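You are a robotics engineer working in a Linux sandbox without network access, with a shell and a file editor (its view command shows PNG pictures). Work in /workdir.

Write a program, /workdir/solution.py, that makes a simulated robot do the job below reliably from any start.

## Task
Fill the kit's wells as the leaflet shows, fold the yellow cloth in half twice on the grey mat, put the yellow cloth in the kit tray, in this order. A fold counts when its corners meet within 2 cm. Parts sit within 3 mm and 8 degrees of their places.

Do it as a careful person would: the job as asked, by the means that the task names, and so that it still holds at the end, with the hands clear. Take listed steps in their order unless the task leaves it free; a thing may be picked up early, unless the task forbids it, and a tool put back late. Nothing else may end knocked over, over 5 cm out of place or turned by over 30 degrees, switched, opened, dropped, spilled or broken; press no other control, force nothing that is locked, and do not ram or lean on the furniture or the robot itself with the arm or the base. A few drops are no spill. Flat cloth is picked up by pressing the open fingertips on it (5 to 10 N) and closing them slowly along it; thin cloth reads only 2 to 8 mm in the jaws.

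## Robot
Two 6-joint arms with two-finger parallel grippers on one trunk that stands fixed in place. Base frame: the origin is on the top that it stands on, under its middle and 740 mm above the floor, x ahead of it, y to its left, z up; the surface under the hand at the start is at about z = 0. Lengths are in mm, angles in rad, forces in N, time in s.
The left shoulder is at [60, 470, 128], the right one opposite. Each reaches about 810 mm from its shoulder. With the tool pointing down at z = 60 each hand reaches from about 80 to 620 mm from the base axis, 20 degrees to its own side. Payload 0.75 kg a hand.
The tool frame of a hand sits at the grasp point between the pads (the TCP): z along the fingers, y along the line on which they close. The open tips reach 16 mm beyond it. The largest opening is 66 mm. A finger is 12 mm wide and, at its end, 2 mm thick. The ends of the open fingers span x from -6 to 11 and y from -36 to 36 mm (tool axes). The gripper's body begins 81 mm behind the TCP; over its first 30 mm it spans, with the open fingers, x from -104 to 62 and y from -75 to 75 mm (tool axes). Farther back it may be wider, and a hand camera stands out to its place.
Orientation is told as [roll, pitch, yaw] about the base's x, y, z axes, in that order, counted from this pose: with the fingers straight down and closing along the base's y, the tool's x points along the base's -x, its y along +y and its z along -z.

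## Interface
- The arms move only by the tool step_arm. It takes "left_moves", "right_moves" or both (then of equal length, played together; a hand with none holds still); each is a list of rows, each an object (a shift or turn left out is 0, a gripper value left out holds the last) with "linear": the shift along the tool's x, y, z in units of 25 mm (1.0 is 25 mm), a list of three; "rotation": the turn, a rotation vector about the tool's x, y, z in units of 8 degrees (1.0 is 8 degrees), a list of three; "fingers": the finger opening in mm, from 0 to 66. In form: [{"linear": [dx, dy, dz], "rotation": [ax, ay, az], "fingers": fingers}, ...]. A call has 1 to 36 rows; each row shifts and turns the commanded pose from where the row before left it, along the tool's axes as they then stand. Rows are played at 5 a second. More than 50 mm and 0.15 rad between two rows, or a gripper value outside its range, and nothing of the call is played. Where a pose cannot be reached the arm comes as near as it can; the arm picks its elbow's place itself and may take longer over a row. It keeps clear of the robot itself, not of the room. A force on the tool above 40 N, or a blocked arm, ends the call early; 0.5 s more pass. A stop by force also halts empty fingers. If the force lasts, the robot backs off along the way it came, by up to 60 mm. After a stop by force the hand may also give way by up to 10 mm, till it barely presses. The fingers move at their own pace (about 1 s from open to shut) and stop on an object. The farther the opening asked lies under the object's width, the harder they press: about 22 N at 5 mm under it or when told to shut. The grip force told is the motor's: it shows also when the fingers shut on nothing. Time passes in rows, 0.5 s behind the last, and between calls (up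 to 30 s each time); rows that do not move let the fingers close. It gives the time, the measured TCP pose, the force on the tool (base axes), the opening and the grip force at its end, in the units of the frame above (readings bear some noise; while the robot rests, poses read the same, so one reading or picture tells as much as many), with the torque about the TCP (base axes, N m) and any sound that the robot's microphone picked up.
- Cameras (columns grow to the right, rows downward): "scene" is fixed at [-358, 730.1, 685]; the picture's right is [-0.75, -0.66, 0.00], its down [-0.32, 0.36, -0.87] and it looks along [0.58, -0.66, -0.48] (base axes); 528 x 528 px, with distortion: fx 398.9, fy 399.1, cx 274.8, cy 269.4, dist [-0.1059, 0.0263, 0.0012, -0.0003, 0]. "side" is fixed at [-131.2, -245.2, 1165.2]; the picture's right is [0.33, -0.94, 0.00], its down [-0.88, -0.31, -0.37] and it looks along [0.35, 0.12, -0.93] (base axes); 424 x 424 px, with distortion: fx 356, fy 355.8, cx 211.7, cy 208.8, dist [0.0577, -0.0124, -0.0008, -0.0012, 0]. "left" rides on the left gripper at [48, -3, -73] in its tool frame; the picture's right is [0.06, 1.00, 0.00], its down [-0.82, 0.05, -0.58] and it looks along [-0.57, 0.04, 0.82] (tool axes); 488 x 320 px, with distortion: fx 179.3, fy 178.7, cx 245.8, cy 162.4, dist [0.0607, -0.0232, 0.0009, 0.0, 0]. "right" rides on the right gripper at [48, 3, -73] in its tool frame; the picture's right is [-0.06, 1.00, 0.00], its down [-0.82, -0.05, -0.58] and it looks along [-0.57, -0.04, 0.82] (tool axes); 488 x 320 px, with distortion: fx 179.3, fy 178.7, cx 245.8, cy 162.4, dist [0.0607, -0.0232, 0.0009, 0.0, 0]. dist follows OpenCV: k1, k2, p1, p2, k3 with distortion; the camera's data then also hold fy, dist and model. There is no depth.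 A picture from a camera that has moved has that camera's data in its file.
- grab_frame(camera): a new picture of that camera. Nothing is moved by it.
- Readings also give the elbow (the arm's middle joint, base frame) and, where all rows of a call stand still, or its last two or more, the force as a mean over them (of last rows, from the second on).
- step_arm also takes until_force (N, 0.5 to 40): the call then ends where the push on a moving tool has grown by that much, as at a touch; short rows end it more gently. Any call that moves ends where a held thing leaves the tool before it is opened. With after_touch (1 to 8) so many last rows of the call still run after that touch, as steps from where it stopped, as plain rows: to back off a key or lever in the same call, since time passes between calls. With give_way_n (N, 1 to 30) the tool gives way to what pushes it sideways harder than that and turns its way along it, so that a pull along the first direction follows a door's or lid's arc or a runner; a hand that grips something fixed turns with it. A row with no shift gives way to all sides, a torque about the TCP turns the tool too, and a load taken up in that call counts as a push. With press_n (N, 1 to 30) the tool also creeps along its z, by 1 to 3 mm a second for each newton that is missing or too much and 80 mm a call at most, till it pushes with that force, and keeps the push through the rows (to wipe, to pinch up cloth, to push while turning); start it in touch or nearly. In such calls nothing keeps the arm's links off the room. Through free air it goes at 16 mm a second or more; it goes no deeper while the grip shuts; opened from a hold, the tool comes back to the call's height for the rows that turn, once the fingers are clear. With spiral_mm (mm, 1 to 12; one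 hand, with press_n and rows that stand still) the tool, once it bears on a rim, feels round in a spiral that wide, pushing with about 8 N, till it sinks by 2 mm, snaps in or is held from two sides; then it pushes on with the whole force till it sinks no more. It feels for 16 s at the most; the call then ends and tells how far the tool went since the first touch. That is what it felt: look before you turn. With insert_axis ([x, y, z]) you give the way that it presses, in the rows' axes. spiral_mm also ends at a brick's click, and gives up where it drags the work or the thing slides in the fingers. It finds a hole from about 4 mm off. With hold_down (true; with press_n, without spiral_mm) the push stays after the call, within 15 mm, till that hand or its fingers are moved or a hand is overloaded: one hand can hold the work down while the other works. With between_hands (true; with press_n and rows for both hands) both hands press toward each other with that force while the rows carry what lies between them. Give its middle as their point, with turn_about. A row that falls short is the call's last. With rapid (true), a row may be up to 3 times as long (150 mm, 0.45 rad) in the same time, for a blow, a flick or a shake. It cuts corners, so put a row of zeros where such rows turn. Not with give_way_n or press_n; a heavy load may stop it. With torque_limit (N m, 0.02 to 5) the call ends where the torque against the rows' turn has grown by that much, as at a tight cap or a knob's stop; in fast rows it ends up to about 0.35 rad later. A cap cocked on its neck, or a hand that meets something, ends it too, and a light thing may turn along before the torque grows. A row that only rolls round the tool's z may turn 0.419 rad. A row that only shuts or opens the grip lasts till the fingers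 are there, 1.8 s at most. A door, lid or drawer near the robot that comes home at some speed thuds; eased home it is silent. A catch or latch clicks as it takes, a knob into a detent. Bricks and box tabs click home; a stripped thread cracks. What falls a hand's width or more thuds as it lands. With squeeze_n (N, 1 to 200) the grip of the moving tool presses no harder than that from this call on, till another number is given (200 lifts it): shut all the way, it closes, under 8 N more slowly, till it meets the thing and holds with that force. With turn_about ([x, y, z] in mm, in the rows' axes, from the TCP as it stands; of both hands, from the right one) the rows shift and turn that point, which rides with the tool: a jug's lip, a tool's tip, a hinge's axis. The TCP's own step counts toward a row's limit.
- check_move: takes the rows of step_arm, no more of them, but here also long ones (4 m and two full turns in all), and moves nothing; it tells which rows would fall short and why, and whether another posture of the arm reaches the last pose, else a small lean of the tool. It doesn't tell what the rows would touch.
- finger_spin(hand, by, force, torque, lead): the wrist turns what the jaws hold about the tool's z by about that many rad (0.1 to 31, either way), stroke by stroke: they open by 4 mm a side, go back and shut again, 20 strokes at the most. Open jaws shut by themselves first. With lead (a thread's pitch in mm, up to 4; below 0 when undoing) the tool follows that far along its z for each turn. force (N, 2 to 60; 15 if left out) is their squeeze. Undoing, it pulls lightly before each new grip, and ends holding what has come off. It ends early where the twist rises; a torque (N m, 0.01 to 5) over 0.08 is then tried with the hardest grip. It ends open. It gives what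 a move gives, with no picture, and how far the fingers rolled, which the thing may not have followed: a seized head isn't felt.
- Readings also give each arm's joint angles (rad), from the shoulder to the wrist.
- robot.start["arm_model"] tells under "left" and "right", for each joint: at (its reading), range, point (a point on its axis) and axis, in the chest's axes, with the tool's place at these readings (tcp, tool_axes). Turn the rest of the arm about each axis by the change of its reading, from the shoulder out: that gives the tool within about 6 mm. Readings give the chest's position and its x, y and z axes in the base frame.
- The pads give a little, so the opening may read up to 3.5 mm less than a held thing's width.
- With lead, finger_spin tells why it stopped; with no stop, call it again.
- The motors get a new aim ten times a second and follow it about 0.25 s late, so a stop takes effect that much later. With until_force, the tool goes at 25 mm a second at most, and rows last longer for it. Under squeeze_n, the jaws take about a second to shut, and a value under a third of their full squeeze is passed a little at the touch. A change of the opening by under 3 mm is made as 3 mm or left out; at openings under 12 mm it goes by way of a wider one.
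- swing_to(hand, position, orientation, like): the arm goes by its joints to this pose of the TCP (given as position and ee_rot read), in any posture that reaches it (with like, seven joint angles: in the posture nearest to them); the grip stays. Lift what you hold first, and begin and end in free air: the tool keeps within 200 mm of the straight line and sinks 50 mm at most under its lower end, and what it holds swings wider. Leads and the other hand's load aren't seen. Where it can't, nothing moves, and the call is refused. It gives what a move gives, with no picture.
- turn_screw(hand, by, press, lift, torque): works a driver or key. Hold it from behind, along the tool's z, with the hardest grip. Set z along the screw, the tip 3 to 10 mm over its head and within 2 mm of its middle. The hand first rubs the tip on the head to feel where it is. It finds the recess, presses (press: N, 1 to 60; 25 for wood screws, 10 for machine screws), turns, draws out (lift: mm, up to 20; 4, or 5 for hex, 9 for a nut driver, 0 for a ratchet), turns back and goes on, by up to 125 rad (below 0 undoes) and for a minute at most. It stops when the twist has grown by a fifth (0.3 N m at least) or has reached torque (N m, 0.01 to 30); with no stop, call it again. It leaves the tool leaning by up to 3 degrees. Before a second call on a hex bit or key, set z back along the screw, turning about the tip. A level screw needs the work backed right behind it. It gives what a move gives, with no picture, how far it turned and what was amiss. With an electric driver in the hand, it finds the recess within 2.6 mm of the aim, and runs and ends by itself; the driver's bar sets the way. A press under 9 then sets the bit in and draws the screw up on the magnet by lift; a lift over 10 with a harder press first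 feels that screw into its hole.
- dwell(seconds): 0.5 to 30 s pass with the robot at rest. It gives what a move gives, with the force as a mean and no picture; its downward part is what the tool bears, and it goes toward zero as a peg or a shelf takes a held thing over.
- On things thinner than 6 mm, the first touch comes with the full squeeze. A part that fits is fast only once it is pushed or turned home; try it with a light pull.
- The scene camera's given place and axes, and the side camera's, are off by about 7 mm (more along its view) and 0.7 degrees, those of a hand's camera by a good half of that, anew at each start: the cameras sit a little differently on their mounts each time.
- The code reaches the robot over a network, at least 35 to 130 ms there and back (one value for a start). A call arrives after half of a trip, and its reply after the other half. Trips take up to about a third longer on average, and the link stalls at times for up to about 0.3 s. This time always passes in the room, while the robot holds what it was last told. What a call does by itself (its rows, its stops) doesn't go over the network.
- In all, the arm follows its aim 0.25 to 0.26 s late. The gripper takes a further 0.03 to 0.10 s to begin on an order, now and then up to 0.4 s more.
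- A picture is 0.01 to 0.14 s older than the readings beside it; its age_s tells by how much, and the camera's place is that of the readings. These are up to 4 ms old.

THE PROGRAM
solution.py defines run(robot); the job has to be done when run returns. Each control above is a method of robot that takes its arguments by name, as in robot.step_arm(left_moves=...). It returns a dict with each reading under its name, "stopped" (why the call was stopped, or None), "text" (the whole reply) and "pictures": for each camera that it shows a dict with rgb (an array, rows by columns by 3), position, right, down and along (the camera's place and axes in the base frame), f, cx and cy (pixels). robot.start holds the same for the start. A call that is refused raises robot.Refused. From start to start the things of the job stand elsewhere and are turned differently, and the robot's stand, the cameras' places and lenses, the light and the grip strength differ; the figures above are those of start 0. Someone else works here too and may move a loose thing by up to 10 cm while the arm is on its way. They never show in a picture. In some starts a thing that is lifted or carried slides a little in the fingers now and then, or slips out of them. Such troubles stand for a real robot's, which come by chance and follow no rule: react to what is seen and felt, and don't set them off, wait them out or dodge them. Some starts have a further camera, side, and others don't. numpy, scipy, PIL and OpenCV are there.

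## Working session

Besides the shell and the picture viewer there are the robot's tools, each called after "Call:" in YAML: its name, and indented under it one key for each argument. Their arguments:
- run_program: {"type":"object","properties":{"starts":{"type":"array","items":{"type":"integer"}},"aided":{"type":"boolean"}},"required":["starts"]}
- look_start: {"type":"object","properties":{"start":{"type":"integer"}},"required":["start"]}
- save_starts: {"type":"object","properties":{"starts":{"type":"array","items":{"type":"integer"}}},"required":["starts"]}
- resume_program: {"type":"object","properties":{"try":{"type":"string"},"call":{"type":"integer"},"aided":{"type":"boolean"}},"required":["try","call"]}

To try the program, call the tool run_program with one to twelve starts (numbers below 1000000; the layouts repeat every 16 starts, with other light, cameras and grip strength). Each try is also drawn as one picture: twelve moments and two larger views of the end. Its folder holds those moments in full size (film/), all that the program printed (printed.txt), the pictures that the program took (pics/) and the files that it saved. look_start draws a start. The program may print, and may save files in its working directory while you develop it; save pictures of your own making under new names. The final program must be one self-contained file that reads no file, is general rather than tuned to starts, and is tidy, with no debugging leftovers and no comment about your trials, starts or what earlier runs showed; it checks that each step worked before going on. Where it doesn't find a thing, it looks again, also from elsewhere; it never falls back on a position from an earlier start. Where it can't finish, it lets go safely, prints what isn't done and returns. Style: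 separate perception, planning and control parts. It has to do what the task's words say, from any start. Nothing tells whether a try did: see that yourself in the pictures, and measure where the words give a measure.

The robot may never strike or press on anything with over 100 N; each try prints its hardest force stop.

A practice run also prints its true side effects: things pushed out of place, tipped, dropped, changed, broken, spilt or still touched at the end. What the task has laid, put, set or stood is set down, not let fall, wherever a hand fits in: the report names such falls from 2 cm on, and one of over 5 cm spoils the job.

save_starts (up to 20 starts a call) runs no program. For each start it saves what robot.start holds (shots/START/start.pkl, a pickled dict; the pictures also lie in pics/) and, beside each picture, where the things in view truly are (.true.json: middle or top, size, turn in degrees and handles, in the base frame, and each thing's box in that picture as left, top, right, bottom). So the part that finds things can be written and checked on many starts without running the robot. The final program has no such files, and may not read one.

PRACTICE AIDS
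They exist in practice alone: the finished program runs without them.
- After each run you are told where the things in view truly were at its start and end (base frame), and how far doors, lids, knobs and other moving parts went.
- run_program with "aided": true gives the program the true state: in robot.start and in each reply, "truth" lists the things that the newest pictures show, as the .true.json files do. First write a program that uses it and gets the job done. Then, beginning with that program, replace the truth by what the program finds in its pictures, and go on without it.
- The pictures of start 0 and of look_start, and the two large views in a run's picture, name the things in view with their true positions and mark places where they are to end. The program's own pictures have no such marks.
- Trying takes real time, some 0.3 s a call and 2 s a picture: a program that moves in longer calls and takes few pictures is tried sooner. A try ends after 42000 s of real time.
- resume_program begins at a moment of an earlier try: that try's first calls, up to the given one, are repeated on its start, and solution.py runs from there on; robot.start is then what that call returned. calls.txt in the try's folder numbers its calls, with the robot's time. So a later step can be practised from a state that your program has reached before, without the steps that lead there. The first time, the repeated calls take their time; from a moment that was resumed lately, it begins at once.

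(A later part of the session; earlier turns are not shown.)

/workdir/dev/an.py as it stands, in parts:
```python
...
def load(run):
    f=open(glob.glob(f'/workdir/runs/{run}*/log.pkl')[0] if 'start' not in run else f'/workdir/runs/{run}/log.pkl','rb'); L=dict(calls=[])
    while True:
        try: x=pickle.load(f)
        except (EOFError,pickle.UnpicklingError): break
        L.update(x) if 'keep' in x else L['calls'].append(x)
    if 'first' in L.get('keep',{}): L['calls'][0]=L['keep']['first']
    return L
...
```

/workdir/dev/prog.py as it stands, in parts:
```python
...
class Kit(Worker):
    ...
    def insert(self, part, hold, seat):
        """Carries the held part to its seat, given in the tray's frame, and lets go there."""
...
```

```bash
cd /workdir; for s in 175 176 177 178 179 180; do echo "== $s"; grep -E "RESULT|HINDERED|STOP|awaits|LOOK|Trace|PRINT" runs/042_start$s/log.txt | sed -E 's/\] LOOK ([a-z ]+) [0-9]+ \[\[.*\]\] (\[[^]]*\])/] LOOK \1/' | cut -c1-230; done
```

```text
== 175
[136 185s] LOOK none 0.26 65.0 | seen 24 [150, 152, 153, 161] 13.2 48.6 not
[152 208s] LOOK pull 0.7 30.0 | seen 66 [127, 282, 294, 307] 21.6 18.4 not
[168 234s] LOOK pull 0.86 30.0 | seen 83 [185, 240, 321, 352] 38.2 34.4 not
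[197 291s] LOOK spread away 0.9 15.0 | seen 86 [259, 268, 292, 293] 1.3 5.6 not
[213 313s] LOOK slide near 0.96 17.0 | seen 92 [274, 291, 292, 299] 5.2 5.9 not
[229 336s] LOOK slide away 0.96 15.0 | seen 92 [265, 291, 294, 305] 7.7 8.8 not
[245 358s] LOOK slide near 1.0 11.0 | seen 96 [292, 292, 295, 296] 0.2 3.6 ok
[275 414s] RESULT first fold pairs [3, 10, 293, 293, 296, 296] C [[-131, 146, 6], [-121, -147, 13], [-124, -148, 4], [-129, 148, 5]] 13.0 | seen 48 [146, 147, 297, 297] 0.3 4.8 ok
[309 487s] RESULT second fold pairs [2, 3, 8, 8, 10, 10] C [[-112, -88, 10], [-108, -85, 1], [-111, -86, 2], [-114, -87, 9]] 13.0 | seen 25 [147, 148, 150, 152] 1.9 1.6 ok
[339 522s] RESULT stow pairs [1, 2, 7, 8, 9, 9] C [[-139, -54, 14], [-136, -54, 5], [-136, -53, 7], [-140, -53, 13]] 17.0 | seen 24 [146, 147, 148, 149] 1.7 1.8 ok
[339 522s] PRINT Done: the wells are filled, and the cloth is folded twice and lies in the tray.
== 176
[116 163s] LOOK none 0.34 63.0 | seen 31 [122, 169, 183, 250] 35.1 58.6 not
[132 185s] LOOK pull 0.8 39.0 | seen 77 [169, 293, 310, 317] 23.5 10.6 not
[148 208s] LOOK pull 0.93 32.0 | seen 89 [255, 275, 301, 302] 17.9 21.0 not
[178 262s] LOOK spread away 0.92 24.0 | seen 90 [258, 291, 295, 297] 6.5 10.5 not
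[194 283s] LOOK slide near 0.99 8.0 | seen 96 [292, 292, 295, 300] 1.5 5.4 ok
[223 338s] RESULT first fold pairs [4, 8, 291, 293, 296, 299] C [[-132, 149, 5], [-125, -144, 11], [-123, -149, 5], [-130, 147, 3]] 11.0 | seen 49 [147, 147, 296, 299] 0.8 3.4 ok
[258 400s] RESULT second fold pairs [2, 8, 9, 12, 19, 19] C [[-110, -93, 10], [-93, -94, 1], [-105, -95, 3], [-110, -92, 8]] 19.0 | seen 25 [147, 149, 151, 152] 1.2 2.9 ok
[292 438s] RESULT stow pairs [2, 5, 7, 8, 12, 12] C [[-141, -47, 14], [-134, -52, 5], [-139, -51, 7], [-141, -46, 12]] 19.0 | seen 25 [147, 148, 150, 150] 2.2 2.0 ok
[292 438s] PRINT Done: the wells are filled, and the cloth is folded twice and lies in the tray.
== 177
[122 164s] LOOK none 0.26 57.0 | seen 23 [66, 159, 195, 211] 50.6 26.9 not
[138 186s] LOOK pull 0.54 32.0 | seen 50 [99, 150, 295, 319] 25.7 85.8 not
[154 209s] LOOK pull 0.82 29.0 | seen 78 [196, 283, 300, 319] 28.8 14.2 not
[181 264s] LOOK spread near 0.95 22.0 | seen 91 [267, 292, 296, 297] 7.1 10.2 not
[197 285s] LOOK slide away 1.0 11.0 | seen 96 [289, 293, 294, 297] 1.0 4.4 ok
[224 336s] RESULT first fold pairs [3, 5, 296, 297, 297, 298] C [[-129, 148, 5], [-124, -148, 6], [-127, -149, 5], [-131, 148, 1]] 9.0 | seen 48 [145, 147, 293, 299] 2.0 4.1 ok
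[256 393s] RESULT second fold pairs [9, 9, 10, 12, 19, 20] C [[-113, -82, 10], [-97, -91, 1], [-107, -88, 2], [-115, -84, 2]] 20.0 | seen 25 [145, 150, 151, 155] 2.6 5.9 ok
[287 428s] RESULT stow pairs [5, 7, 9, 11, 13, 13] C [[-139, -50, 13], [-133, -59, 5], [-138, -57, 5], [-143, -51, 7]] 18.0 | seen 25 [144, 148, 150, 153] 2.6 3.7 ok
[287 428s] PRINT Done: the wells are filled, and the cloth is folded twice and lies in the tray.
== 178
[123 163s] LOOK none 0.26 63.0 | seen 23 [78, 148, 186, 212] 30.9 59.2 not
[139 184s] LOOK pull 0.6 51.0 | seen 57 [131, 152, 295, 303] 22.3 96.1 not
[157 215s] LOOK pull 0.86 23.0 | seen 82 [199, 299, 308, 310] 24.7 10.7 not
[185 269s] LOOK spread near 0.93 18.0 | seen 86 [261, 266, 293, 294] 1.6 15.5 not
[201 290s] LOOK slide away 0.97 18.0 | seen 93 [276, 290, 290, 302] 5.9 6.6 not
[217 310s] LOOK slide near 0.97 16.0 | seen 93 [271, 291, 292, 304] 7.3 9.1 not
[233 332s] LOOK slide away 1.0 7.0 | seen 96 [290, 291, 295, 298] 0.8 3.7 ok
[262 385s] RESULT first fold pairs [2, 3, 294, 295, 297, 298] C [[-131, 145, 3], [-129, -149, 5], [-130, -152, 4], [-132, 146, 1]] 10.0 | seen 49 [147, 148, 293, 299] 1.3 3.4 ok
[296 448s] RESULT second fold pairs [4, 8, 9, 22, 22, 29] C [[-108, -93, 6], [-101, -97, 1], [-129, -91, 1], [-109, -97, 4]] 22.0 | seen 25 [145, 148, 151, 167] 6.7 9.1 not
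[314 502s] awaits [1.2]
[315 504s] awaits [1.2]
[316 505s] awaits [1.2]
[338 539s] LOOK peel 0.43 31.0 | seen 40 [109, 155, 268, 317] 34.7 20.7 not
[354 559s] LOOK shift 0.51 20.0 | seen 48 [123, 152, 295, 327] 10.9 35.7 not
[381 628s] HINDERED a hand has caught more than the top layer
[390 638s] LOOK none 0.51 20.0 | seen 48 [129, 150, 298, 320] 7.4 32.9 not
[409 684s] awaits [0.8]
[410 685s] awaits [0.8]
[411 686s] awaits [0.8]
[432 737s] LOOK spread near 0.88 18.0 | seen 84 [265, 277, 278, 293] 15.5 27.4 not
[448 758s] LOOK slide away 0.91 15.0 | seen 87 [212, 291, 300, 312] 18.0 41.7 not
[464 778s] LOOK slide near 0.93 19.0 | seen 90 [272, 288, 289, 298] 6.3 25.6 not
== 179
[128 175s] LOOK none 0.24 63.0 | seen 23 [127, 140, 158, 158] 10.9 39.2 not
[144 196s] LOOK pull 0.69 49.0 | seen 66 [148, 249, 309, 312] 29.6 20.9 not
[160 218s] LOOK pull 0.94 18.0 | seen 90 [264, 287, 295, 295] 6.8 12.5 not
[176 238s] LOOK pull 0.98 13.0 | seen 94 [285, 289, 293, 297] 3.0 9.2 not
[192 259s] LOOK pull 0.99 9.0 | seen 95 [290, 293, 293, 294] 1.7 3.0 ok
[219 306s] RESULT first fold pairs [6, 7, 296, 297, 298, 299] C [[-137, 146, 3], [-128, -150, 12], [-128, -151, 5], [-131, 148, 2]] 12.0 | seen 49 [148, 149, 295, 296] 0.6 4.9 ok
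[255 376s] RESULT second fold pairs [9, 9, 14, 21, 22, 29] C [[-98, -98, 6], [-112, -82, 1], [-120, -80, 1], [-107, -94, 6]] 19.0 | seen 26 [144, 149, 158, 166] 7.5 12.7 not
[289 425s] LOOK peel 0.46 28.0 | seen 42 [112, 159, 263, 288] 20.0 34.5 not
[305 446s] LOOK shift 0.51 12.0 | seen 49 [143, 149, 294, 306] 3.1 5.6 ok
[342 512s] LOOK spread near 0.91 15.0 | seen 87 [264, 267, 296, 296] 0.9 12.3 not
[358 533s] LOOK slide away 0.98 15.0 | seen 93 [280, 287, 293, 294] 0.9 13.0 not
[374 554s] LOOK slide near 0.99 10.0 | seen 96 [288, 291, 296, 300] 3.0 4.0 ok
[404 608s] RESULT first fold pairs [5, 9, 292, 296, 299, 302] C [[-133, 149, 3], [-124, -147, 7], [-124, -153, 1], [-129, 145, 1]] 11.0 | seen 49 [145, 150, 294, 302] 2.6 3.6 ok
[442 675s] RESULT second fold pairs [5, 5, 5, 11, 13, 13] C [[-115, -88, 6], [-105, -86, 1], [-118, -88, 2], [-118, -84, 5]] 16.0 | seen 25 [148, 152, 152, 155] 3.5 3.7 ok
[475 712s] RESULT stow pairs [2, 3, 4, 7, 9, 9] C [[-138, -59, 10], [-132, -61, 5], [-139, -60, 7], [-139, -57, 9]] 19.0 | seen 25 [147, 149, 149, 150] 1.0 2.0 ok
[475 712s] PRINT Done: the wells are filled, and the cloth is folded twice and lies in the tray.
== 180
[124 168s] LOOK none 0.31 57.0 | seen 28 [105, 169, 188, 220] 24.0 43.8 not
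[140 190s] LOOK pull 0.78 37.0 | seen 75 [161, 291, 307, 318] 22.6 14.8 not
[156 215s] LOOK pull 0.99 11.0 | seen 94 [289, 291, 293, 293] 2.8 2.8 ok
[167 236s] STOP stopped in row 4 (left hand): the held thing left the tool; the commanded pose is now the measured one
[184 268s] RESULT first fold pairs [2, 8, 296, 296, 297, 297] C [[-135, 143, 3], [-130, -152, 13], [-131, -153, 5], [-134, 144, 2]] 13.0 | seen 49 [147, 148, 293, 299] 1.6 3.7 ok
[217 332s] RESULT second fold pairs [2, 13, 80, 82, 93, 95] C [[-113, -87, 3], [-123, -79, 1], [-169, -14, 1], [-171, -12, 2]] 26.0 | seen 29 [141, 144, 167, 182] 18.9 38.3 not
[251 381s] LOOK peel 0.47 34.0 | seen 44 [143, 169, 248, 287] 29.8 16.0 not
[267 401s] LOOK shift 0.5 30.0 | seen 47 [150, 169, 257, 300] 27.0 22.3 not
[281 440s] awaits [0.0, 0.0]
[282 441s] awaits [0.0, 0.0]
[283 442s] awaits [0.0, 0.0]
[287 458s] awaits [2.0, 1.4]
[288 460s] awaits [2.0, 1.4]
[289 461s] awaits [2.0, 1.4]
[317 510s] LOOK spread near 0.87 19.0 | seen 84 [243, 272, 290, 298] 7.3 15.1 not
[333 531s] LOOK slide away 0.98 13.0 | seen 95 [289, 292, 293, 296] 0.9 3.9 ok
[360 584s] RESULT first fold pairs [5, 13, 294, 295, 296, 297] C [[-130, 152, 12], [-129, -143, 1], [-124, -145, 1], [-123, 151, 1]] 15.0 | seen 48 [144, 148, 295, 298] 1.1 6.2 ok
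[394 643s] RESULT second fold pairs [5, 12, 14, 14, 19, 24] C [[-113, -87, 13], [-94, -94, 1], [-107, -89, 1], [-111, -88, 1]] 22.0 | seen 25 [146, 151, 151, 155] 2.0 7.0 ok
[426 679s] RESULT stow pairs [5, 6, 6, 7, 11, 12] C [[-141, -51, 13], [-135, -59, 6], [-138, -55, 8], [-141, -50, 7]] 18.0 | seen 24 [145, 146, 150, 152] 2.3 4.0 ok
[426 679s] PRINT Done: the wells are filled, and the cloth is folded twice and lies in the tray.
```

```bash
cd /workdir; for s in 181 182 183 184 185 186; do echo "== $s"; grep -E "RESULT|HINDERED|STOP|awaits|LOOK|Trace|PRINT" runs/042_start$s/log.txt | sed -E 's/\] LOOK ([a-z ]+) [0-9]+ \[\[.*\]\] (\[[^]]*\])/] LOOK \1/' | cut -c1-230; done
```

```text
== 181
[118 154s] LOOK none 0.23 61.0 | seen 20 [52, 134, 201, 218] 61.8 34.6 not
[134 175s] LOOK pull 0.53 44.0 | seen 50 [164, 174, 290, 304] 42.9 16.6 not
[150 197s] LOOK pull 0.62 34.0 | seen 58 [199, 211, 277, 288] 25.2 12.7 not
[164 229s] HINDERED a hand has missed the cloth
[173 242s] LOOK none 0.63 28.0 | seen 59 [209, 212, 274, 287] 26.2 14.1 not
[189 261s] LOOK pull 0.74 26.0 | seen 71 [192, 269, 276, 302] 21.5 8.5 not
[205 283s] LOOK pull 0.78 19.0 | seen 74 [188, 272, 297, 298] 21.8 4.0 not
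[232 332s] LOOK spread near 0.89 15.0 | seen 87 [261, 267, 293, 297] 2.3 4.8 not
[248 352s] LOOK slide away 0.91 20.0 | seen 87 [261, 279, 290, 291] 4.7 12.5 not
[264 372s] LOOK slide near 0.9 17.0 | seen 86 [266, 268, 290, 291] 1.7 3.4 not
[280 392s] LOOK slide away 0.98 16.0 | seen 93 [279, 290, 291, 302] 5.8 8.4 not
[296 419s] LOOK pull 1.0 14.0 | seen 96 [294, 294, 295, 295] 0.2 4.2 ok
[322 467s] RESULT first fold pairs [6, 17, 293, 293, 297, 298] C [[-132, 148, 1], [-117, -145, 17], [-124, -149, 2], [-127, 148, 1]] 17.0 | seen 49 [147, 149, 296, 299] 1.1 3.5 ok
[360 538s] RESULT second fold pairs [10, 16, 31, 41, 46, 55] C [[-116, -87, 2], [-72, -99, 1], [-88, -100, 2], [-124, -81, 1]] 16.0 | seen 27 [145, 148, 170, 177] 11.2 17.2 not
[370 556s] awaits [0.0]
[371 557s] awaits [0.0]
[372 558s] awaits [0.0]
[376 574s] awaits [1.2]
[377 575s] awaits [1.2]
[378 576s] awaits [1.2]
[398 601s] LOOK peel 0.47 29.0 | seen 43 [134, 154, 261, 297] 18.2 11.6 not
[414 621s] LOOK shift 0.51 15.0 | seen 47 [142, 147, 295, 298] 1.8 3.4 ok
[454 688s] LOOK spread near 0.91 20.0 | seen 88 [254, 278, 294, 298] 5.4 18.9 not
[470 708s] LOOK slide away 0.98 16.0 | seen 94 [278, 289, 295, 300] 5.7 4.3 not
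[486 728s] LOOK slide near 0.96 17.0 | seen 93 [272, 292, 294, 302] 7.1 9.2 not
[502 748s] LOOK slide away 1.0 9.0 | seen 96 [292, 294, 295, 297] 0.4 4.0 ok
[532 805s] RESULT first fold pairs [6, 8, 295, 297, 298, 300] C [[-134, 151, 1], [-130, -145, 8], [-129, -149, 1], [-128, 150, 1]] 12.0 | seen 49 [147, 148, 293, 298] 1.3 3.8 ok
[569 871s] RESULT second fold pairs [4, 6, 6, 12, 14, 16] C [[-112, -95, 5], [-99, -91, 1], [-111, -94, 1], [-115, -90, 3]] 17.0 | seen 25 [148, 151, 153, 153] 1.9 3.2 ok
[603 908s] RESULT stow pairs [4, 5, 7, 7, 8, 12] C [[-140, -54, 10], [-134, -57, 5], [-141, -56, 7], [-142, -50, 9]] 18.0 | seen 25 [146, 149, 150, 150] 1.5 2.6 ok
[603 908s] PRINT Done: the wells are filled, and the cloth is folded twice and lies in the tray.
== 182
[149 200s] LOOK none 0.26 64.0 | seen 23 [96, 140, 179, 190] 26.5 19.3 not
[165 223s] LOOK pull 0.69 34.0 | seen 67 [206, 222, 257, 311] 31.3 34.2 not
[181 246s] LOOK pull 0.79 33.0 | seen 76 [167, 288, 290, 339] 31.0 29.8 not
[197 268s] LOOK pull 0.8 32.0 | seen 79 [168, 265, 316, 339] 26.9 23.3 not
[226 324s] LOOK spread near 0.9 25.0 | seen 87 [264, 265, 291, 296] 0.6 13.0 not
[242 347s] LOOK slide away 1.0 12.0 | seen 95 [291, 292, 294, 296] 0.4 4.0 ok
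[270 402s] RESULT first fold pairs [3, 5, 295, 296, 296, 298] C [[-127, -149, 4], [-128, -150, 1], [-128, 147, 3], [-134, 146, 4]] 15.0 | seen 48 [144, 149, 291, 299] 3.3 5.7 ok
[306 475s] RESULT second fold pairs [5, 9, 11, 11, 19, 21] C [[-98, -98, 1], [-106, -96, 8], [-116, -91, 7], [-112, -89, 9]] 19.0 | seen 26 [150, 151, 152, 158] 2.7 7.3 ok
[340 515s] RESULT stow pairs [4, 8, 8, 9, 14, 15] C [[-132, -57, 5], [-136, -56, 12], [-141, -47, 12], [-138, -48, 14]] 18.0 | seen 25 [146, 147, 151, 157] 3.2 3.9 ok
[340 515s] PRINT Done: the wells are filled, and the cloth is folded twice and lies in the tray.
== 183
[121 168s] LOOK none 0.31 62.0 | seen 27 [105, 166, 171, 216] 37.2 22.8 not
[137 189s] LOOK pull 0.68 47.0 | seen 64 [117, 288, 291, 334] 31.4 21.7 not
[153 211s] LOOK pull 0.86 27.0 | seen 82 [227, 267, 297, 302] 22.1 15.4 not
[180 262s] LOOK spread away 0.9 26.0 | seen 87 [263, 269, 290, 295] 1.7 11.7 not
[196 283s] LOOK slide near 0.99 9.0 | seen 95 [289, 293, 293, 297] 1.1 4.0 ok
[207 305s] STOP stopped in row 6 (left hand): the held thing left the tool; the commanded pose is now the measured one
[224 336s] RESULT first fold pairs [5, 9, 292, 295, 298, 301] C [[-135, 146, 4], [-129, -149, 9], [-125, -154, 3], [-132, 144, 2]] 13.0 | seen 49 [147, 149, 297, 298] 1.3 3.4 ok
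[257 402s] RESULT second fold pairs [3, 6, 8, 14, 14, 16] C [[-112, -91, 9], [-100, -93, 1], [-115, -91, 2], [-114, -90, 8]] 18.0 | seen 25 [146, 151, 152, 153] 2.4 4.0 ok
[285 434s] RESULT stow pairs [3, 5, 6, 8, 9, 10] C [[-140, -57, 13], [-137, -60, 5], [-143, -57, 8], [-142, -55, 12]] 16.0 | seen 24 [147, 148, 148, 150] 1.5 2.1 ok
[285 434s] PRINT Done: the wells are filled, and the cloth is folded twice and lies in the tray.
== 184
[127 174s] LOOK none 0.26 63.0 | seen 24 [68, 177, 182, 205] 24.0 57.0 not
[143 196s] LOOK pull 0.57 43.0 | seen 55 [116, 156, 293, 325] 31.4 95.9 not
[159 220s] LOOK pull 0.74 31.0 | seen 71 [195, 269, 278, 318] 27.9 16.6 not
[175 240s] LOOK pull 0.86 31.0 | seen 83 [193, 288, 323, 326] 25.8 19.2 not
[203 297s] LOOK spread near 0.9 21.0 | seen 87 [261, 266, 294, 296] 2.4 15.0 not
[219 319s] LOOK slide away 0.96 16.0 | seen 92 [277, 288, 292, 294] 3.5 3.2 not
[235 340s] LOOK slide near 0.94 19.0 | seen 90 [278, 280, 291, 293] 1.7 11.2 not
[251 363s] LOOK slide away 1.0 10.0 | seen 96 [293, 293, 295, 296] 1.1 4.7 ok
[262 384s] STOP stopped in row 2 (left hand): the held thing left the tool; the commanded pose is now the measured one
[279 416s] RESULT first fold pairs [2, 2, 297, 297, 298, 298] C [[-135, 149, 3], [-131, -149, 5], [-132, -148, 4], [-134, 149, 1]] 9.0 | seen 49 [148, 149, 294, 298] 1.0 4.3 ok
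[314 487s] RESULT second fold pairs [2, 2, 4, 5, 5, 7] C [[-111, -96, 6], [-107, -93, 1], [-111, -93, 2], [-111, -94, 4]] 14.0 | seen 25 [149, 150, 150, 153] 1.4 1.6 ok
[346 525s] RESULT stow pairs [1, 6, 6, 18, 21, 21] C [[-118, -70, 10], [-135, -59, 5], [-136, -59, 6], [-134, -61, 11]] 23.0 | seen 25 [144, 147, 151, 158] 4.7 9.6 not
[382 611s] LOOK peel 0.4 38.0 | seen 38 [157, 164, 198, 328] 57.9 13.1 not
[397 645s] awaits [0.0, 4.7]
[398 646s] awaits [0.0, 4.7]
[399 647s] awaits [0.0, 4.4]
[406 675s] awaits [1.0]
[407 676s] awaits [1.0]
[408 678s] awaits [1.0]
[414 699s] HINDERED a hand has caught more than the top layer
[423 711s] LOOK none 0.38 37.0 | seen 35 [141, 162, 202, 322] 53.4 17.3 not
[439 734s] LOOK shift 0.41 34.0 | seen 38 [72, 160, 292, 305] 26.5 15.8 not
[469 798s] LOOK spread near 0.53 34.0 | seen 50 [50, 277, 300, 316] 42.9 17.3 not
== 185
[123 163s] LOOK none 0.25 59.0 | seen 23 [113, 161, 164, 178] 19.1 58.3 not
[139 183s] LOOK pull 0.74 43.0 | seen 70 [148, 275, 294, 317] 29.1 16.3 not
[155 211s] LOOK pull 0.85 28.0 | seen 81 [226, 254, 303, 309] 15.4 20.7 not
[183 257s] LOOK spread away 0.89 25.0 | seen 86 [261, 266, 291, 294] 1.0 4.4 not
[199 278s] LOOK slide near 0.99 12.0 | seen 95 [290, 292, 294, 295] 0.8 6.3 ok
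[227 330s] RESULT first fold pairs [4, 14, 292, 293, 297, 299] C [[-137, 145, 4], [-126, -148, 15], [-127, -154, 2], [-134, 143, 2]] 15.0 | seen 49 [148, 149, 295, 298] 1.9 7.0 ok
[260 394s] RESULT second fold pairs [2, 7, 8, 17, 20, 22] C [[-106, -92, 7], [-91, -77, 1], [-106, -86, 1], [-105, -91, 6]] 23.0 | seen 25 [146, 150, 151, 151] 3.3 3.0 ok
[289 426s] RESULT stow pairs [2, 5, 6, 9, 10, 12] C [[-140, -52, 15], [-135, -49, 5], [-140, -49, 7], [-140, -51, 13]] 18.0 | seen 24 [146, 147, 147, 149] 1.8 2.4 ok
[289 426s] PRINT Done: the wells are filled, and the cloth is folded twice and lies in the tray.
== 186
[121 161s] LOOK none 0.23 64.0 | seen 20 [53, 137, 179, 187] 51.1 27.9 not
[137 183s] LOOK pull 0.6 48.0 | seen 58 [169, 202, 316, 322] 41.4 32.0 not
[153 212s] LOOK pull 0.77 31.0 | seen 73 [211, 260, 292, 310] 22.7 16.9 not
[169 232s] LOOK pull 0.86 23.0 | seen 84 [205, 294, 314, 316] 22.4 13.9 not
[197 284s] LOOK spread near 0.87 25.0 | seen 84 [243, 264, 291, 298] 3.2 10.9 not
[213 305s] LOOK slide away 0.96 19.0 | seen 92 [278, 281, 292, 296] 1.6 12.3 not
[229 326s] LOOK slide near 0.93 29.0 | seen 90 [274, 282, 290, 297] 2.2 14.2 not
[245 347s] LOOK slide away 0.98 15.0 | seen 94 [284, 292, 294, 300] 4.0 7.0 not
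[261 373s] LOOK pull 1.0 7.0 | seen 97 [294, 294, 297, 297] 0.6 2.7 ok
[289 420s] RESULT first fold pairs [2, 2, 296, 296, 296, 296] C [[-132, 149, 2], [-132, -147, 5], [-133, -147, 3], [-130, 149, 1]] 12.0 | seen 49 [147, 148, 296, 299] 1.1 4.3 ok
[322 487s] RESULT second fold pairs [2, 3, 4, 5, 5, 7] C [[-111, -91, 6], [-111, -87, 1], [-113, -90, 2], [-111, -91, 4]] 13.0 | seen 25 [147, 150, 150, 153] 2.8 3.1 ok
[358 526s] RESULT stow pairs [2, 2, 2, 4, 4, 5] C [[-133, -66, 10], [-133, -64, 5], [-134, -65, 7], [-133, -66, 8]] 17.0 | seen 24 [147, 148, 149, 150] 1.4 2.3 ok
[358 526s] PRINT Done: the wells are filled, and the cloth is folded twice and lies in the tray.
```

```bash
cd /workdir; for f in runs/04[01]_start*/log.txt; do echo "== $f $(grep PARAM $f | cut -d' ' -f3-)"; grep -E "RESULT (second|smooth|stow)" $f | sed -E 's/^\[[0-9]+ ([0-9]+s)\] RESULT/\1/; s/\| seen.* (ok|not)/\1/' | cut -c1-170; done
```

```text
== runs/040_start151/log.txt 
395s second fold pairs [5, 7, 9, 12, 14, 16] C [[-106, -85, 1], [-120, -76, 3], [-119, -80, 5], [-114, -86, 6]] 24.0 ok
426s smooth pairs [4, 14, 16, 18, 31, 33] C [[-124, -67, 1], [-137, -58, 4], [-135, -61, 6], [-108, -75, 6]] 32.0 not
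718s second fold pairs [3, 5, 7, 10, 15, 16] C [[-96, -106, 1], [-104, -104, 6], [-110, -101, 6], [-108, -100, 8]] 20.0 ok
754s smooth pairs [2, 5, 7, 11, 16, 17] C [[-121, -78, 1], [-129, -73, 6], [-134, -68, 6], [-132, -69, 7]] 16.0 not
== runs/040_start152/log.txt 
543s second fold pairs [4, 16, 18, 25, 40, 42] C [[-94, -97, 5], [-105, -83, 1], [-129, -75, 1], [-95, -96, 1]] 25.0 not
== runs/040_start153/log.txt 
== runs/040_start154/log.txt 
519s second fold pairs [4, 6, 6, 8, 8, 8] C [[-107, -92, 7], [-107, -90, 1], [-113, -90, 2], [-114, -88, 5]] 19.0 ok
554s smooth pairs [6, 7, 9, 18, 23, 25] C [[-113, -75, 2], [-128, -66, 1], [-135, -66, 1], [-134, -62, 6]] 21.0 not
== runs/040_start155/log.txt 
330s second fold pairs [5, 5, 5, 11, 11, 15] C [[-109, -95, 6], [-100, -96, 1], [-110, -96, 1], [-114, -93, 4]] 16.0 ok
363s smooth pairs [6, 10, 15, 20, 29, 34] C [[-105, -88, 3], [-120, -75, 1], [-130, -73, 1], [-134, -70, 4]] 19.0 not
698s second fold pairs [6, 6, 10, 11, 16, 16] C [[-106, -99, 5], [-105, -94, 1], [-115, -93, 2], [-120, -91, 3]] 21.0 not
== runs/040_start156/log.txt 
403s second fold pairs [4, 7, 15, 15, 20, 21] C [[-110, -86, 5], [-93, -97, 1], [-100, -98, 2], [-112, -88, 2]] 21.0 not
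756s second fold pairs [4, 7, 7, 14, 16, 20] C [[-107, -94, 5], [-92, -92, 1], [-106, -94, 1], [-112, -90, 2]] 18.0 ok
791s smooth pairs [3, 6, 6, 13, 13, 17] C [[-131, -73, 5], [-119, -73, 1], [-131, -73, 2], [-135, -68, 3]] 17.0 ok
826s stow pairs [5, 5, 8, 39, 42, 46] C [[-103, -81, 5], [-134, -57, 5], [-138, -58, 7], [-140, -53, 8]] 23.0 not
== runs/040_start157/log.txt 
403s second fold pairs [4, 6, 8, 12, 13, 16] C [[-94, -101, 1], [-106, -99, 4], [-109, -101, 6], [-103, -98, 9]] 18.0 ok
436s smooth pairs [4, 5, 7, 12, 13, 16] C [[-123, -72, 1], [-134, -66, 4], [-137, -67, 6], [-131, -66, 8]] 16.0 ok
== runs/040_start158/log.txt 
395s second fold pairs [3, 7, 8, 17, 18, 20] C [[-114, -86, 9], [-100, -92, 1], [-117, -87, 2], [-117, -84, 8]] 17.0 ok
429s smooth pairs [5, 7, 9, 17, 18, 20] C [[-128, -71, 10], [-114, -76, 1], [-131, -72, 2], [-131, -68, 8]] 15.0 ok
811s second fold pairs [4, 5, 8, 16, 19, 22] C [[-90, -101, 1], [-92, -100, 5], [-109, -90, 4], [-94, -96, 6]] 23.0 not
== runs/040_start159/log.txt 
426s second fold pairs [4, 5, 6, 8, 10, 11] C [[-110, -90, 10], [-106, -86, 1], [-111, -88, 2], [-113, -88, 8]] 13.0 ok
463s smooth pairs [4, 5, 6, 8, 10, 10] C [[-128, -75, 10], [-124, -71, 1], [-129, -73, 2], [-131, -73, 8]] 14.0 ok
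497s stow pairs [2, 3, 7, 9, 9, 9] C [[-133, -68, 14], [-132, -66, 5], [-134, -65, 6], [-135, -66, 13]] 17.0 ok
906s second fold pairs [5, 7, 8, 13, 13, 17] C [[-109, -84, 8], [-98, -87, 1], [-111, -86, 1], [-114, -84, 4]] 18.0 ok
942s smooth pairs [4, 7, 8, 11, 12, 14] C [[-130, -66, 8], [-122, -71, 1], [-133, -69, 1], [-136, -66, 4]] 17.0 ok
979s stow pairs [5, 5, 6, 7, 10, 10] C [[-137, -57, 13], [-133, -61, 5], [-138, -59, 6], [-141, -56, 9]] 18.0 ok
== runs/040_start160/log.txt 
390s second fold pairs [5, 7, 8, 9, 10, 14] C [[-106, -92, 1], [-112, -87, 4], [-119, -90, 6], [-113, -90, 8]] 16.0 ok
425s smooth pairs [4, 5, 6, 10, 12, 15] C [[-121, -74, 1], [-129, -69, 4], [-134, -70, 6], [-129, -71, 8]] 15.0 ok
923s second fold pairs [5, 5, 9, 11, 11, 13] C [[-92, -93, 1], [-103, -91, 1], [-105, -95, 2], [-102, -99, 4]] 17.0 ok
957s smooth pairs [4, 5, 10, 10, 10, 11] C [[-121, -71, 1], [-132, -68, 1], [-131, -72, 2], [-130, -76, 4]] 16.0 ok
990s stow pairs [2, 3, 5, 7, 8, 9] C [[-130, -67, 5], [-138, -64, 5], [-137, -64, 7], [-136, -66, 9]] 19.0 ok
== runs/040_start161/log.txt 
428s second fold pairs [5, 7, 8, 9, 14, 16] C [[-104, -98, 5], [-91, -94, 1], [-100, -93, 1], [-107, -98, 1]] 27.0 ok
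462s smooth pairs [4, 6, 7, 9, 10, 13] C [[-134, -65, 7], [-126, -64, 1], [-135, -62, 1], [-138, -64, 3]] 17.0 ok
== runs/040_start162/log.txt 
490s second fold pairs [4, 6, 9, 12, 12, 14] C [[-110, -96, 6], [-102, -89, 1], [-114, -90, 1], [-115, -93, 3]] 17.0 ok
521s smooth pairs [4, 5, 8, 10, 11, 12] C [[-130, -75, 7], [-122, -71, 1], [-133, -71, 1], [-134, -73, 4]] 15.0 ok
554s stow pairs [3, 3, 5, 6, 7, 8] C [[-141, -61, 10], [-137, -60, 5], [-143, -59, 6], [-144, -60, 9]] 17.0 ok
916s second fold pairs [4, 8, 9, 12, 13, 17] C [[-100, -103, 8], [-91, -108, 1], [-105, -105, 2], [-108, -104, 4]] 21.0 ok
950s smooth pairs [5, 13, 17, 17, 30, 34] C [[-101, -92, 5], [-115, -82, 1], [-128, -79, 2], [-131, -76, 4]] 18.0 not
== runs/041_start163/log.txt PARAM 131 70
397s second fold pairs [8, 11, 13, 18, 18, 24] C [[-92, -106, 9], [-94, -83, 1], [-100, -92, 2], [-102, -98, 7]] 29.0 ok
450s smooth pairs [7, 10, 12, 16, 17, 23] C [[-108, -86, 9], [-110, -64, 1], [-116, -72, 3], [-116, -78, 6]] 31.0 not
== runs/041_start164/log.txt PARAM 134 55
344s second fold pairs [4, 8, 9, 15, 15, 17] C [[-103, -98, 8], [-108, -85, 1], [-115, -87, 2], [-115, -88, 6]] 26.0 ok
439s smooth pairs [6, 6, 8, 23, 27, 28] C [[-116, -75, 6], [-131, -58, 1], [-137, -57, 1], [-136, -57, 7]] 22.0 not
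== runs/041_start165/log.txt PARAM 128 70
446s second fold pairs [3, 6, 7, 11, 15, 16] C [[-106, -92, 6], [-91, -93, 1], [-102, -90, 1], [-107, -93, 4]] 20.0 ok
479s smooth pairs [4, 4, 4, 11, 11, 14] C [[-132, -68, 6], [-123, -73, 1], [-134, -69, 2], [-136, -68, 5]] 14.0 ok
510s stow pairs [4, 6, 6, 6, 8, 10] C [[-139, -65, 11], [-135, -69, 5], [-140, -65, 5], [-143, -64, 10]] 17.0 ok
== runs/041_start166/log.txt PARAM 131 55
417s second fold pairs [2, 7, 7, 19, 19, 25] C [[-97, -94, 1], [-114, -89, 6], [-119, -84, 5], [-113, -87, 7]] 32.0 ok
519s smooth pairs [6, 9, 13, 15, 17, 21] C [[-124, -75, 1], [-135, -66, 7], [-137, -60, 7], [-122, -68, 7]] 34.0 not
828s second fold pairs [5, 6, 8, 9, 9, 10] C [[-105, -94, 1], [-112, -91, 4], [-114, -94, 7], [-105, -92, 7]] 23.0 ok
924s smooth pairs [4, 9, 10, 12, 17, 18] C [[-127, -65, 1], [-134, -61, 5], [-135, -63, 8], [-117, -64, 7]] 29.0 ok
959s stow pairs [3, 9, 12, 30, 34, 36] C [[-151, -52, 5], [-156, -48, 12], [-158, -46, 14], [-122, -52, 10]] 39.0 not
== runs/041_start167/log.txt PARAM 134 70
427s second fold pairs [4, 10, 11, 16, 19, 19] C [[-108, -92, 11], [-93, -96, 1], [-108, -92, 1], [-108, -96, 11]] 19.0 ok
464s smooth pairs [9, 10, 12, 15, 16, 16] C [[-127, -76, 12], [-122, -77, 1], [-136, -71, 1], [-135, -75, 10]] 25.0 not
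886s second fold pairs [2, 5, 6, 10, 11, 12] C [[-119, -87, 12], [-112, -83, 4], [-121, -83, 8], [-122, -84, 10]] 19.0 ok
916s smooth pairs [2, 5, 6, 9, 11, 11] C [[-136, -69, 12], [-128, -67, 5], [-137, -65, 8], [-138, -65, 10]] 19.0 ok
948s stow pairs [2, 3, 4, 6, 9, 9] C [[-134, -66, 17], [-129, -66, 9], [-134, -64, 13], [-135, -64, 15]] 18.0 ok
== runs/041_start168/log.txt PARAM 128 55
428s second fold pairs [5, 5, 6, 7, 9, 10] C [[-108, -89, 10], [-107, -91, 1], [-112, -89, 1], [-111, -91, 6]] 13.0 ok
462s smooth pairs [5, 5, 6, 7, 8, 8] C [[-128, -75, 9], [-127, -76, 1], [-131, -74, 1], [-132, -77, 6]] 14.0 ok
789s second fold pairs [1, 3, 4, 12, 13, 14] C [[-104, -104, 5], [-91, -103, 1], [-102, -106, 2], [-104, -104, 4]] 18.0 ok
826s smooth pairs [2, 3, 5, 10, 11, 12] C [[-126, -83, 6], [-115, -84, 1], [-125, -86, 2], [-126, -84, 4]] 16.0 ok
860s stow pairs [1, 2, 4, 5, 7, 8] C [[-143, -52, 10], [-137, -55, 5], [-142, -54, 7], [-143, -53, 9]] 17.0 ok
== runs/041_start169/log.txt PARAM 131 70
537s second fold pairs [7, 25, 25, 27, 32, 32] C [[-90, -92, 1], [-87, -69, 9], [-110, -88, 16], [-108, -89, 22]] 22.0 ok
577s smooth pairs [7, 25, 26, 27, 30, 30] C [[-119, -73, 1], [-110, -50, 10], [-134, -65, 19], [-130, -66, 25]] 25.0 ok
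== runs/041_start170/log.txt PARAM 134 55
462s second fold pairs [5, 5, 5, 11, 13, 16] C [[-105, -96, 6], [-94, -100, 1], [-105, -98, 1], [-109, -97, 3]] 20.0 ok
498s smooth pairs [4, 7, 8, 10, 11, 13] C [[-130, -75, 7], [-124, -81, 1], [-135, -79, 2], [-136, -76, 4]] 12.0 ok
814s second fold pairs [5, 5, 6, 14, 14, 18] C [[-104, -96, 5], [-90, -99, 1], [-105, -98, 1], [-108, -95, 2]] 22.0 ok
852s smooth pairs [4, 6, 6, 11, 14, 16] C [[-131, -69, 6], [-122, -73, 1], [-135, -71, 2], [-136, -67, 3]] 16.0 ok
885s stow pairs [4, 5, 6, 7, 7, 9] C [[-136, -62, 10], [-133, -65, 5], [-140, -64, 6], [-139, -61, 8]] 20.0 ok
== runs/041_start171/log.txt PARAM 128 70
389s second fold pairs [3, 13, 23, 25, 36, 38] C [[-91, -102, 6], [-110, -86, 1], [-121, -80, 2], [-92, -100, 4]] 26.0 not
== runs/041_start172/log.txt PARAM 131 55
== runs/041_start173/log.txt PARAM 134 70
557s second fold pairs [5, 5, 7, 12, 16, 16] C [[-103, -103, 6], [-92, -105, 1], [-108, -101, 1], [-108, -105, 4]] 17.0 ok
589s smooth pairs [6, 7, 12, 14, 15, 15] C [[-119, -86, 8], [-117, -87, 1], [-131, -82, 1], [-130, -86, 5]] 16.0 ok
679s stow pairs [5, 7, 8, 25, 29, 30] C [[-112, -72, 11], [-134, -64, 5], [-138, -59, 6], [-139, -61, 11]] 27.0 not
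== runs/041_start174/log.txt PARAM 128 55
354s second fold pairs [5, 7, 8, 10, 14, 16] C [[-111, -94, 7], [-100, -87, 1], [-110, -88, 1], [-115, -90, 6]] 20.0 ok
391s smooth pairs [5, 5, 7, 9, 10, 12] C [[-134, -68, 7], [-127, -65, 1], [-136, -65, 1], [-138, -64, 6]] 15.0 ok
430s stow pairs [4, 5, 7, 7, 7, 9] C [[-132, -67, 11], [-134, -63, 5], [-138, -62, 6], [-138, -62, 11]] 17.0 ok
815s second fold pairs [2, 9, 10, 11, 11, 15] C [[-112, -91, 13], [-104, -95, 1], [-114, -93, 2], [-114, -92, 4]] 17.0 ok
847s smooth pairs [2, 9, 10, 11, 11, 15] C [[-135, -65, 13], [-127, -70, 1], [-137, -67, 2], [-137, -66, 4]] 15.0 ok
882s stow pairs [3, 5, 6, 12, 15, 15] C [[-134, -68, 20], [-132, -71, 5], [-137, -71, 6], [-137, -69, 8]] 20.0 ok
```

```bash
cd /workdir; cat dev/f2tab.py; python3 dev/f2tab.py 042; cat dev/peek2.py dev/peek3.py dev/post.py
```

```text
import re,glob,sys,ast,numpy as np
np.set_printoptions(linewidth=200)
for f in sorted(sum((glob.glob(f'/workdir/runs/{r}_start*/log.txt') for r in sys.argv[1:]),[])):
    pin=None; g=[]
    for l in open(f):
        if 'MOVE second fold' in l: g=[]; pin=None; mv=re.findall(r"'(left|right)': \(array\([^)]*\), array\(\[([^\]]*)\]",l); lean={n:round(np.degrees(np.arccos(-float(v.split(',')[2])/100))) for n,v in mv}
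        if 'touch r' in l: touch=l.split('touch r')[1].strip()
        if 'pinched' in l: g.append(re.findall(r'([lr]) (-?\d+)N gap ([\d.]+)',l))
        m=re.search(r'second fold pinch (\[\[.*?\]\]) (\[\[.*?\]\]) (\[.*?\]) ([\d.]+)',l)
        if m: pin=[ast.literal_eval(x) for x in m.groups()]
        m=re.search(r'RESULT second fold pairs (\[.*?\]) C (\[\[.*?\]\]) ([\d.]+) \| seen \d+ (.*)',l)
        if m and pin:
            pairs,C,top=[ast.literal_eval(x) for x in m.groups()[:3]]; C=np.array(C); P,H=np.array(pin[0]),np.array(pin[1])
            o=np.lexsort((-P[:,2],P[:,0]<0)); P=P[o]; C=C[o]   # +x: T,B ; -x: T,B
            Tb,Bb,Tt,Bt=C
            print(f.split('/')[-2].replace('_start',' '),f'{pairs[-1]:3d}','asymT/B',P[0,0]+P[2,0]-2*H[0,0],P[1,0]+P[3,0]-2*H[0,0],'rot',P[1,1]-P[3,1],'lenT/B',P[0,0]-P[2,0],P[1,0]-P[3,0],'z',H[:,2],'g',g[0][0][2],pin[2],'lean',lean['right'],lean['left'],'| halves',(Bt-Bb)[:2],'Tt',(Tt-Bt)[:2],'Tb',(Tb-Bb)[:2],'top',int(top),m.group(4))
042 175  10 asymT/B -8 -11 rot 0 lenT/B 228 233 z [16 18] g 4.8 [6.2, 4.8] lean 22 0 | halves [-3 -1] Tt [ 2 -1] Tb [3 1] top 13 [147, 148, 150, 152] 1.9 1.6 ok
042 176  19 asymT/B -9 -3 rot -3 lenT/B 227 231 z [11 19] g 3.1 [4.5, 3.0] lean 22 0 | halves [-5  3] Tt [ 0 -1] Tb [12  1] top 19 [147, 149, 151, 152] 1.2 2.9 ok
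042 177  20 asymT/B -8 -8 rot -7 lenT/B 232 232 z [12 14] g 3.7 [4.8, 3.7] lean 28 0 | halves [-8  4] Tt [2 2] Tb [10 -3] top 20 [145, 150, 151, 155] 2.6 5.9 ok
042 178  29 asymT/B 16 -1 rot 5 lenT/B 244 231 z [14 15] g 4.5 [4.5, 2.2] lean 14 8 | halves [-8  0] Tt [1 4] Tb [-28   6] top 22 [145, 148, 151, 167] 6.7 9.1 not
042 179  29 asymT/B 12 8 rot 5 lenT/B 220 228 z [11 20] g 5.5 [10.5, 4.7] lean 22 0 | halves [ 13 -14] Tt [ 9 -4] Tb [ 8 -2] top 19 [144, 149, 158, 166] 7.5 12.7 not
042 179  13 asymT/B -10 1 rot -2 lenT/B 226 229 z [15 25] g 3.1 [5.5, 3.1] lean 22 0 | halves [0 4] Tt [ 3 -4] Tb [13  2] top 16 [148, 152, 152, 155] 3.5 3.7 ok
042 180  95 asymT/B 6 0 rot -2 lenT/B 224 232 z [11 16] g 3.8 [8.8, 3.2] lean 22 0 | halves [-2  2] Tt [ 58 -75] Tb [ 46 -65] top 26 [141, 144, 167, 182] 18.9 38.3 not
042 180  24 asymT/B -7 -5 rot -4 lenT/B 231 233 z [14 14] g 3.6 [4.7, 3.4] lean 22 0 | halves [-4  1] Tt [-2  1] Tb [13 -5] top 22 [146, 151, 151, 155] 2.0 7.0 ok
042 181  55 asymT/B -36 -30 rot -18 lenT/B 214 224 z [13 24] g 4.2 [5.3, 4.1] lean 22 0 | halves [-36  19] Tt [ 8 -6] Tb [16  1] top 16 [145, 148, 170, 177] 11.2 17.2 not
042 181  16 asymT/B -12 -7 rot -6 lenT/B 226 229 z [15 23] g 4.1 [4.1, 3.2] lean 22 0 | halves [-4  4] Tt [ 3 -5] Tb [12  3] top 17 [148, 151, 153, 153] 1.9 3.2 ok
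042 182  21 asymT/B -8 -7 rot -7 lenT/B 228 233 z [11 15] g 6.7 [4.8, 4.4] lean 22 0 | halves [-10   5] Tt [4 2] Tb [ 8 -2] top 19 [150, 151, 152, 158] 2.7 7.3 ok
042 183  16 asymT/B -7 1 rot -4 lenT/B 229 233 z [11 17] g 4.6 [5.0, 4.3] lean 22 0 | halves [1 1] Tt [ 2 -1] Tb [15 -2] top 18 [146, 151, 152, 153] 2.4 4.0 ok
042 184   7 asymT/B -3 -3 rot 2 lenT/B 233 233 z [16 24] g 4.4 [4.7, 4.2] lean 14 22 | halves [ 0 -1] Tt [ 0 -2] Tb [4 0] top 14 [149, 150, 150, 153] 1.4 1.6 ok
042 185  22 asymT/B -7 0 rot -4 lenT/B 225 232 z [12 24] g 3.4 [5.3, 3.1] lean 14 22 | halves [ 1 -5] Tt [-1 -1] Tb [15  9] top 23 [146, 150, 151, 151] 3.3 3.0 ok
042 186   7 asymT/B 1 -1 rot -1 lenT/B 231 233 z [14 16] g 4.8 [6.0, 4.8] lean 22 0 | halves [ 2 -1] Tt [0 0] Tb [2 3] top 13 [147, 150, 150, 153] 2.8 3.1 ok
import sys,re; sys.path.insert(0,'/workdir/dev')
from an import *
# peek2.py pattern cols RUN...
ims=[];lab=[]
for run in sys.argv[3:]:
    L=load(run); seen=set()
    for tag,a,b in L['keep'].get('snaps',[]):
        if re.search(sys.argv[1],tag) and tag not in seen:
            seen.add(tag)
            for c in L['calls'][a:b]:
                if c['name']=='grab_frame' and c['kw']['camera']=='left':
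                    im=np.asarray(c['reply']['pictures']['left']['rgb'])[40:220,125:365].astype(float)
                    ims.append(cv2.resize(np.clip(im*1.15,0,255),None,fx=2,fy=2,interpolation=cv2.INTER_CUBIC)); lab.append(f"{run[9:]} {tag}")
sheet(ims,int(sys.argv[2]),labels=lab)
import sys,re; sys.path.insert(0,'/workdir/dev')
from an import *
# peek3.py cam cols RUN/k...  : the k-th 'clasp down' snap and the one after it
ims=[];lab=[]
for x in sys.argv[3:]:
    run,k=x.split('/'); L=load(run); S=L['keep']['snaps']; i=[j for j,s in enumerate(S) if s[0]=='clasp down'][int(k)]
    for tag,a,b in S[i:i+2]:
        for c in L['calls'][a:b]:
            if c['name']=='grab_frame' and c['kw']['camera']==sys.argv[1]:
                im=np.asarray(c['reply']['pictures'][sys.argv[1]]['rgb'])[40:240,115:375].astype(float)
                y=(im[...,0]+im[...,1])/2-im[...,2]>50; lo,hi=np.percentile(im[y][:,1],[1,99.5]); g=np.clip((im[...,1]-lo)/(hi-lo),0,1)*215+40
                im=np.where(y[...,None],g[...,None]*[1,1,.6],im*.8)
                ims.append(cv2.resize(np.clip(im,0,255),None,fx=1.8,fy=1.8,interpolation=cv2.INTER_CUBIC)); lab.append(f"{x[9:]} {tag}")
sheet(ims,int(sys.argv[2]),labels=lab)
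import sys; sys.path.insert(0,'/workdir/dev')
from orth import *
# post.py index cols half cell runs...: the index-th look of each run, contrast stretched
def one(run,k,half,cell):
    L,sc,vs=calibrated(run); off=L['keep']['off']; tag,a,b=L['keep']['looks'][k]
    t=L['calls'][b-1]['truth']['yellow cloth']; C=off(np.array(t['own_corners'])); mid=(C.min(0)+C.max(0))/4+off(np.array(t['centre']))/2
    im=top([v for v in vs if a<=v.index<b],mid,half,cell).astype(float); y=(im[...,0]+im[...,1])/2-im[...,2]>50
    lo,hi=np.percentile(im[y][:,1],[1,99.5]); g=np.clip((im[...,1]-lo)/(hi-lo),0,1)*215+40
    im=np.where(y[...,None],g[...,None]*[1,1,.6],im*.35).astype(np.uint8).copy()
    for j,c in enumerate(C):
        p=((mid+half-c)[[1,0]]/cell).astype(int); cv2.circle(im,tuple(p),3,(255,0,0),1); cv2.putText(im,f'{j}:{c[2]:.0f}',tuple(p+[5,5]),0,0.36,(255,40,40),1)
    return im,f"{run[9:]}/{k} {t['lies_open']} t{t['top_z']:.0f}"
if __name__=='__main__':
    r=[one(x.split('/')[0],int(x.split('/')[1]) if '/' in x else int(sys.argv[1]),float(sys.argv[3]),float(sys.argv[4])) for x in sys.argv[5:]]
    sheet([x[0] for x in r],int(sys.argv[2]),labels=[x[1] for x in r])
```

```bash
cd /workdir; cat > dev/kindidx.py <<'E'
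import sys; sys.path.insert(0,'/workdir/dev')
from an import *
# kindidx.py kind RUN... : run/index of the looks after moves of this kind
for run in sys.argv[2:]:
    for k,(tag,a,b) in enumerate(load(run)['keep']['looks']):
        if tag==sys.argv[1]: print(f'{run}/{k}',end=' ')
E
L=$(python3 dev/kindidx.py "second fold" $(ls -d runs/042_start* | xargs -n1 basename)); echo $L; python3 dev/post.py 0 5 120 0.75 $L
```

```text
042_start175/8 042_start176/6 042_start177/6 042_start178/8 042_start179/6 042_start179/13 042_start180/4 042_start180/10 042_start181/12 042_start181/20 042_start182/7 042_start183/6 042_start184/9 042_start185/6 042_start186/10
```

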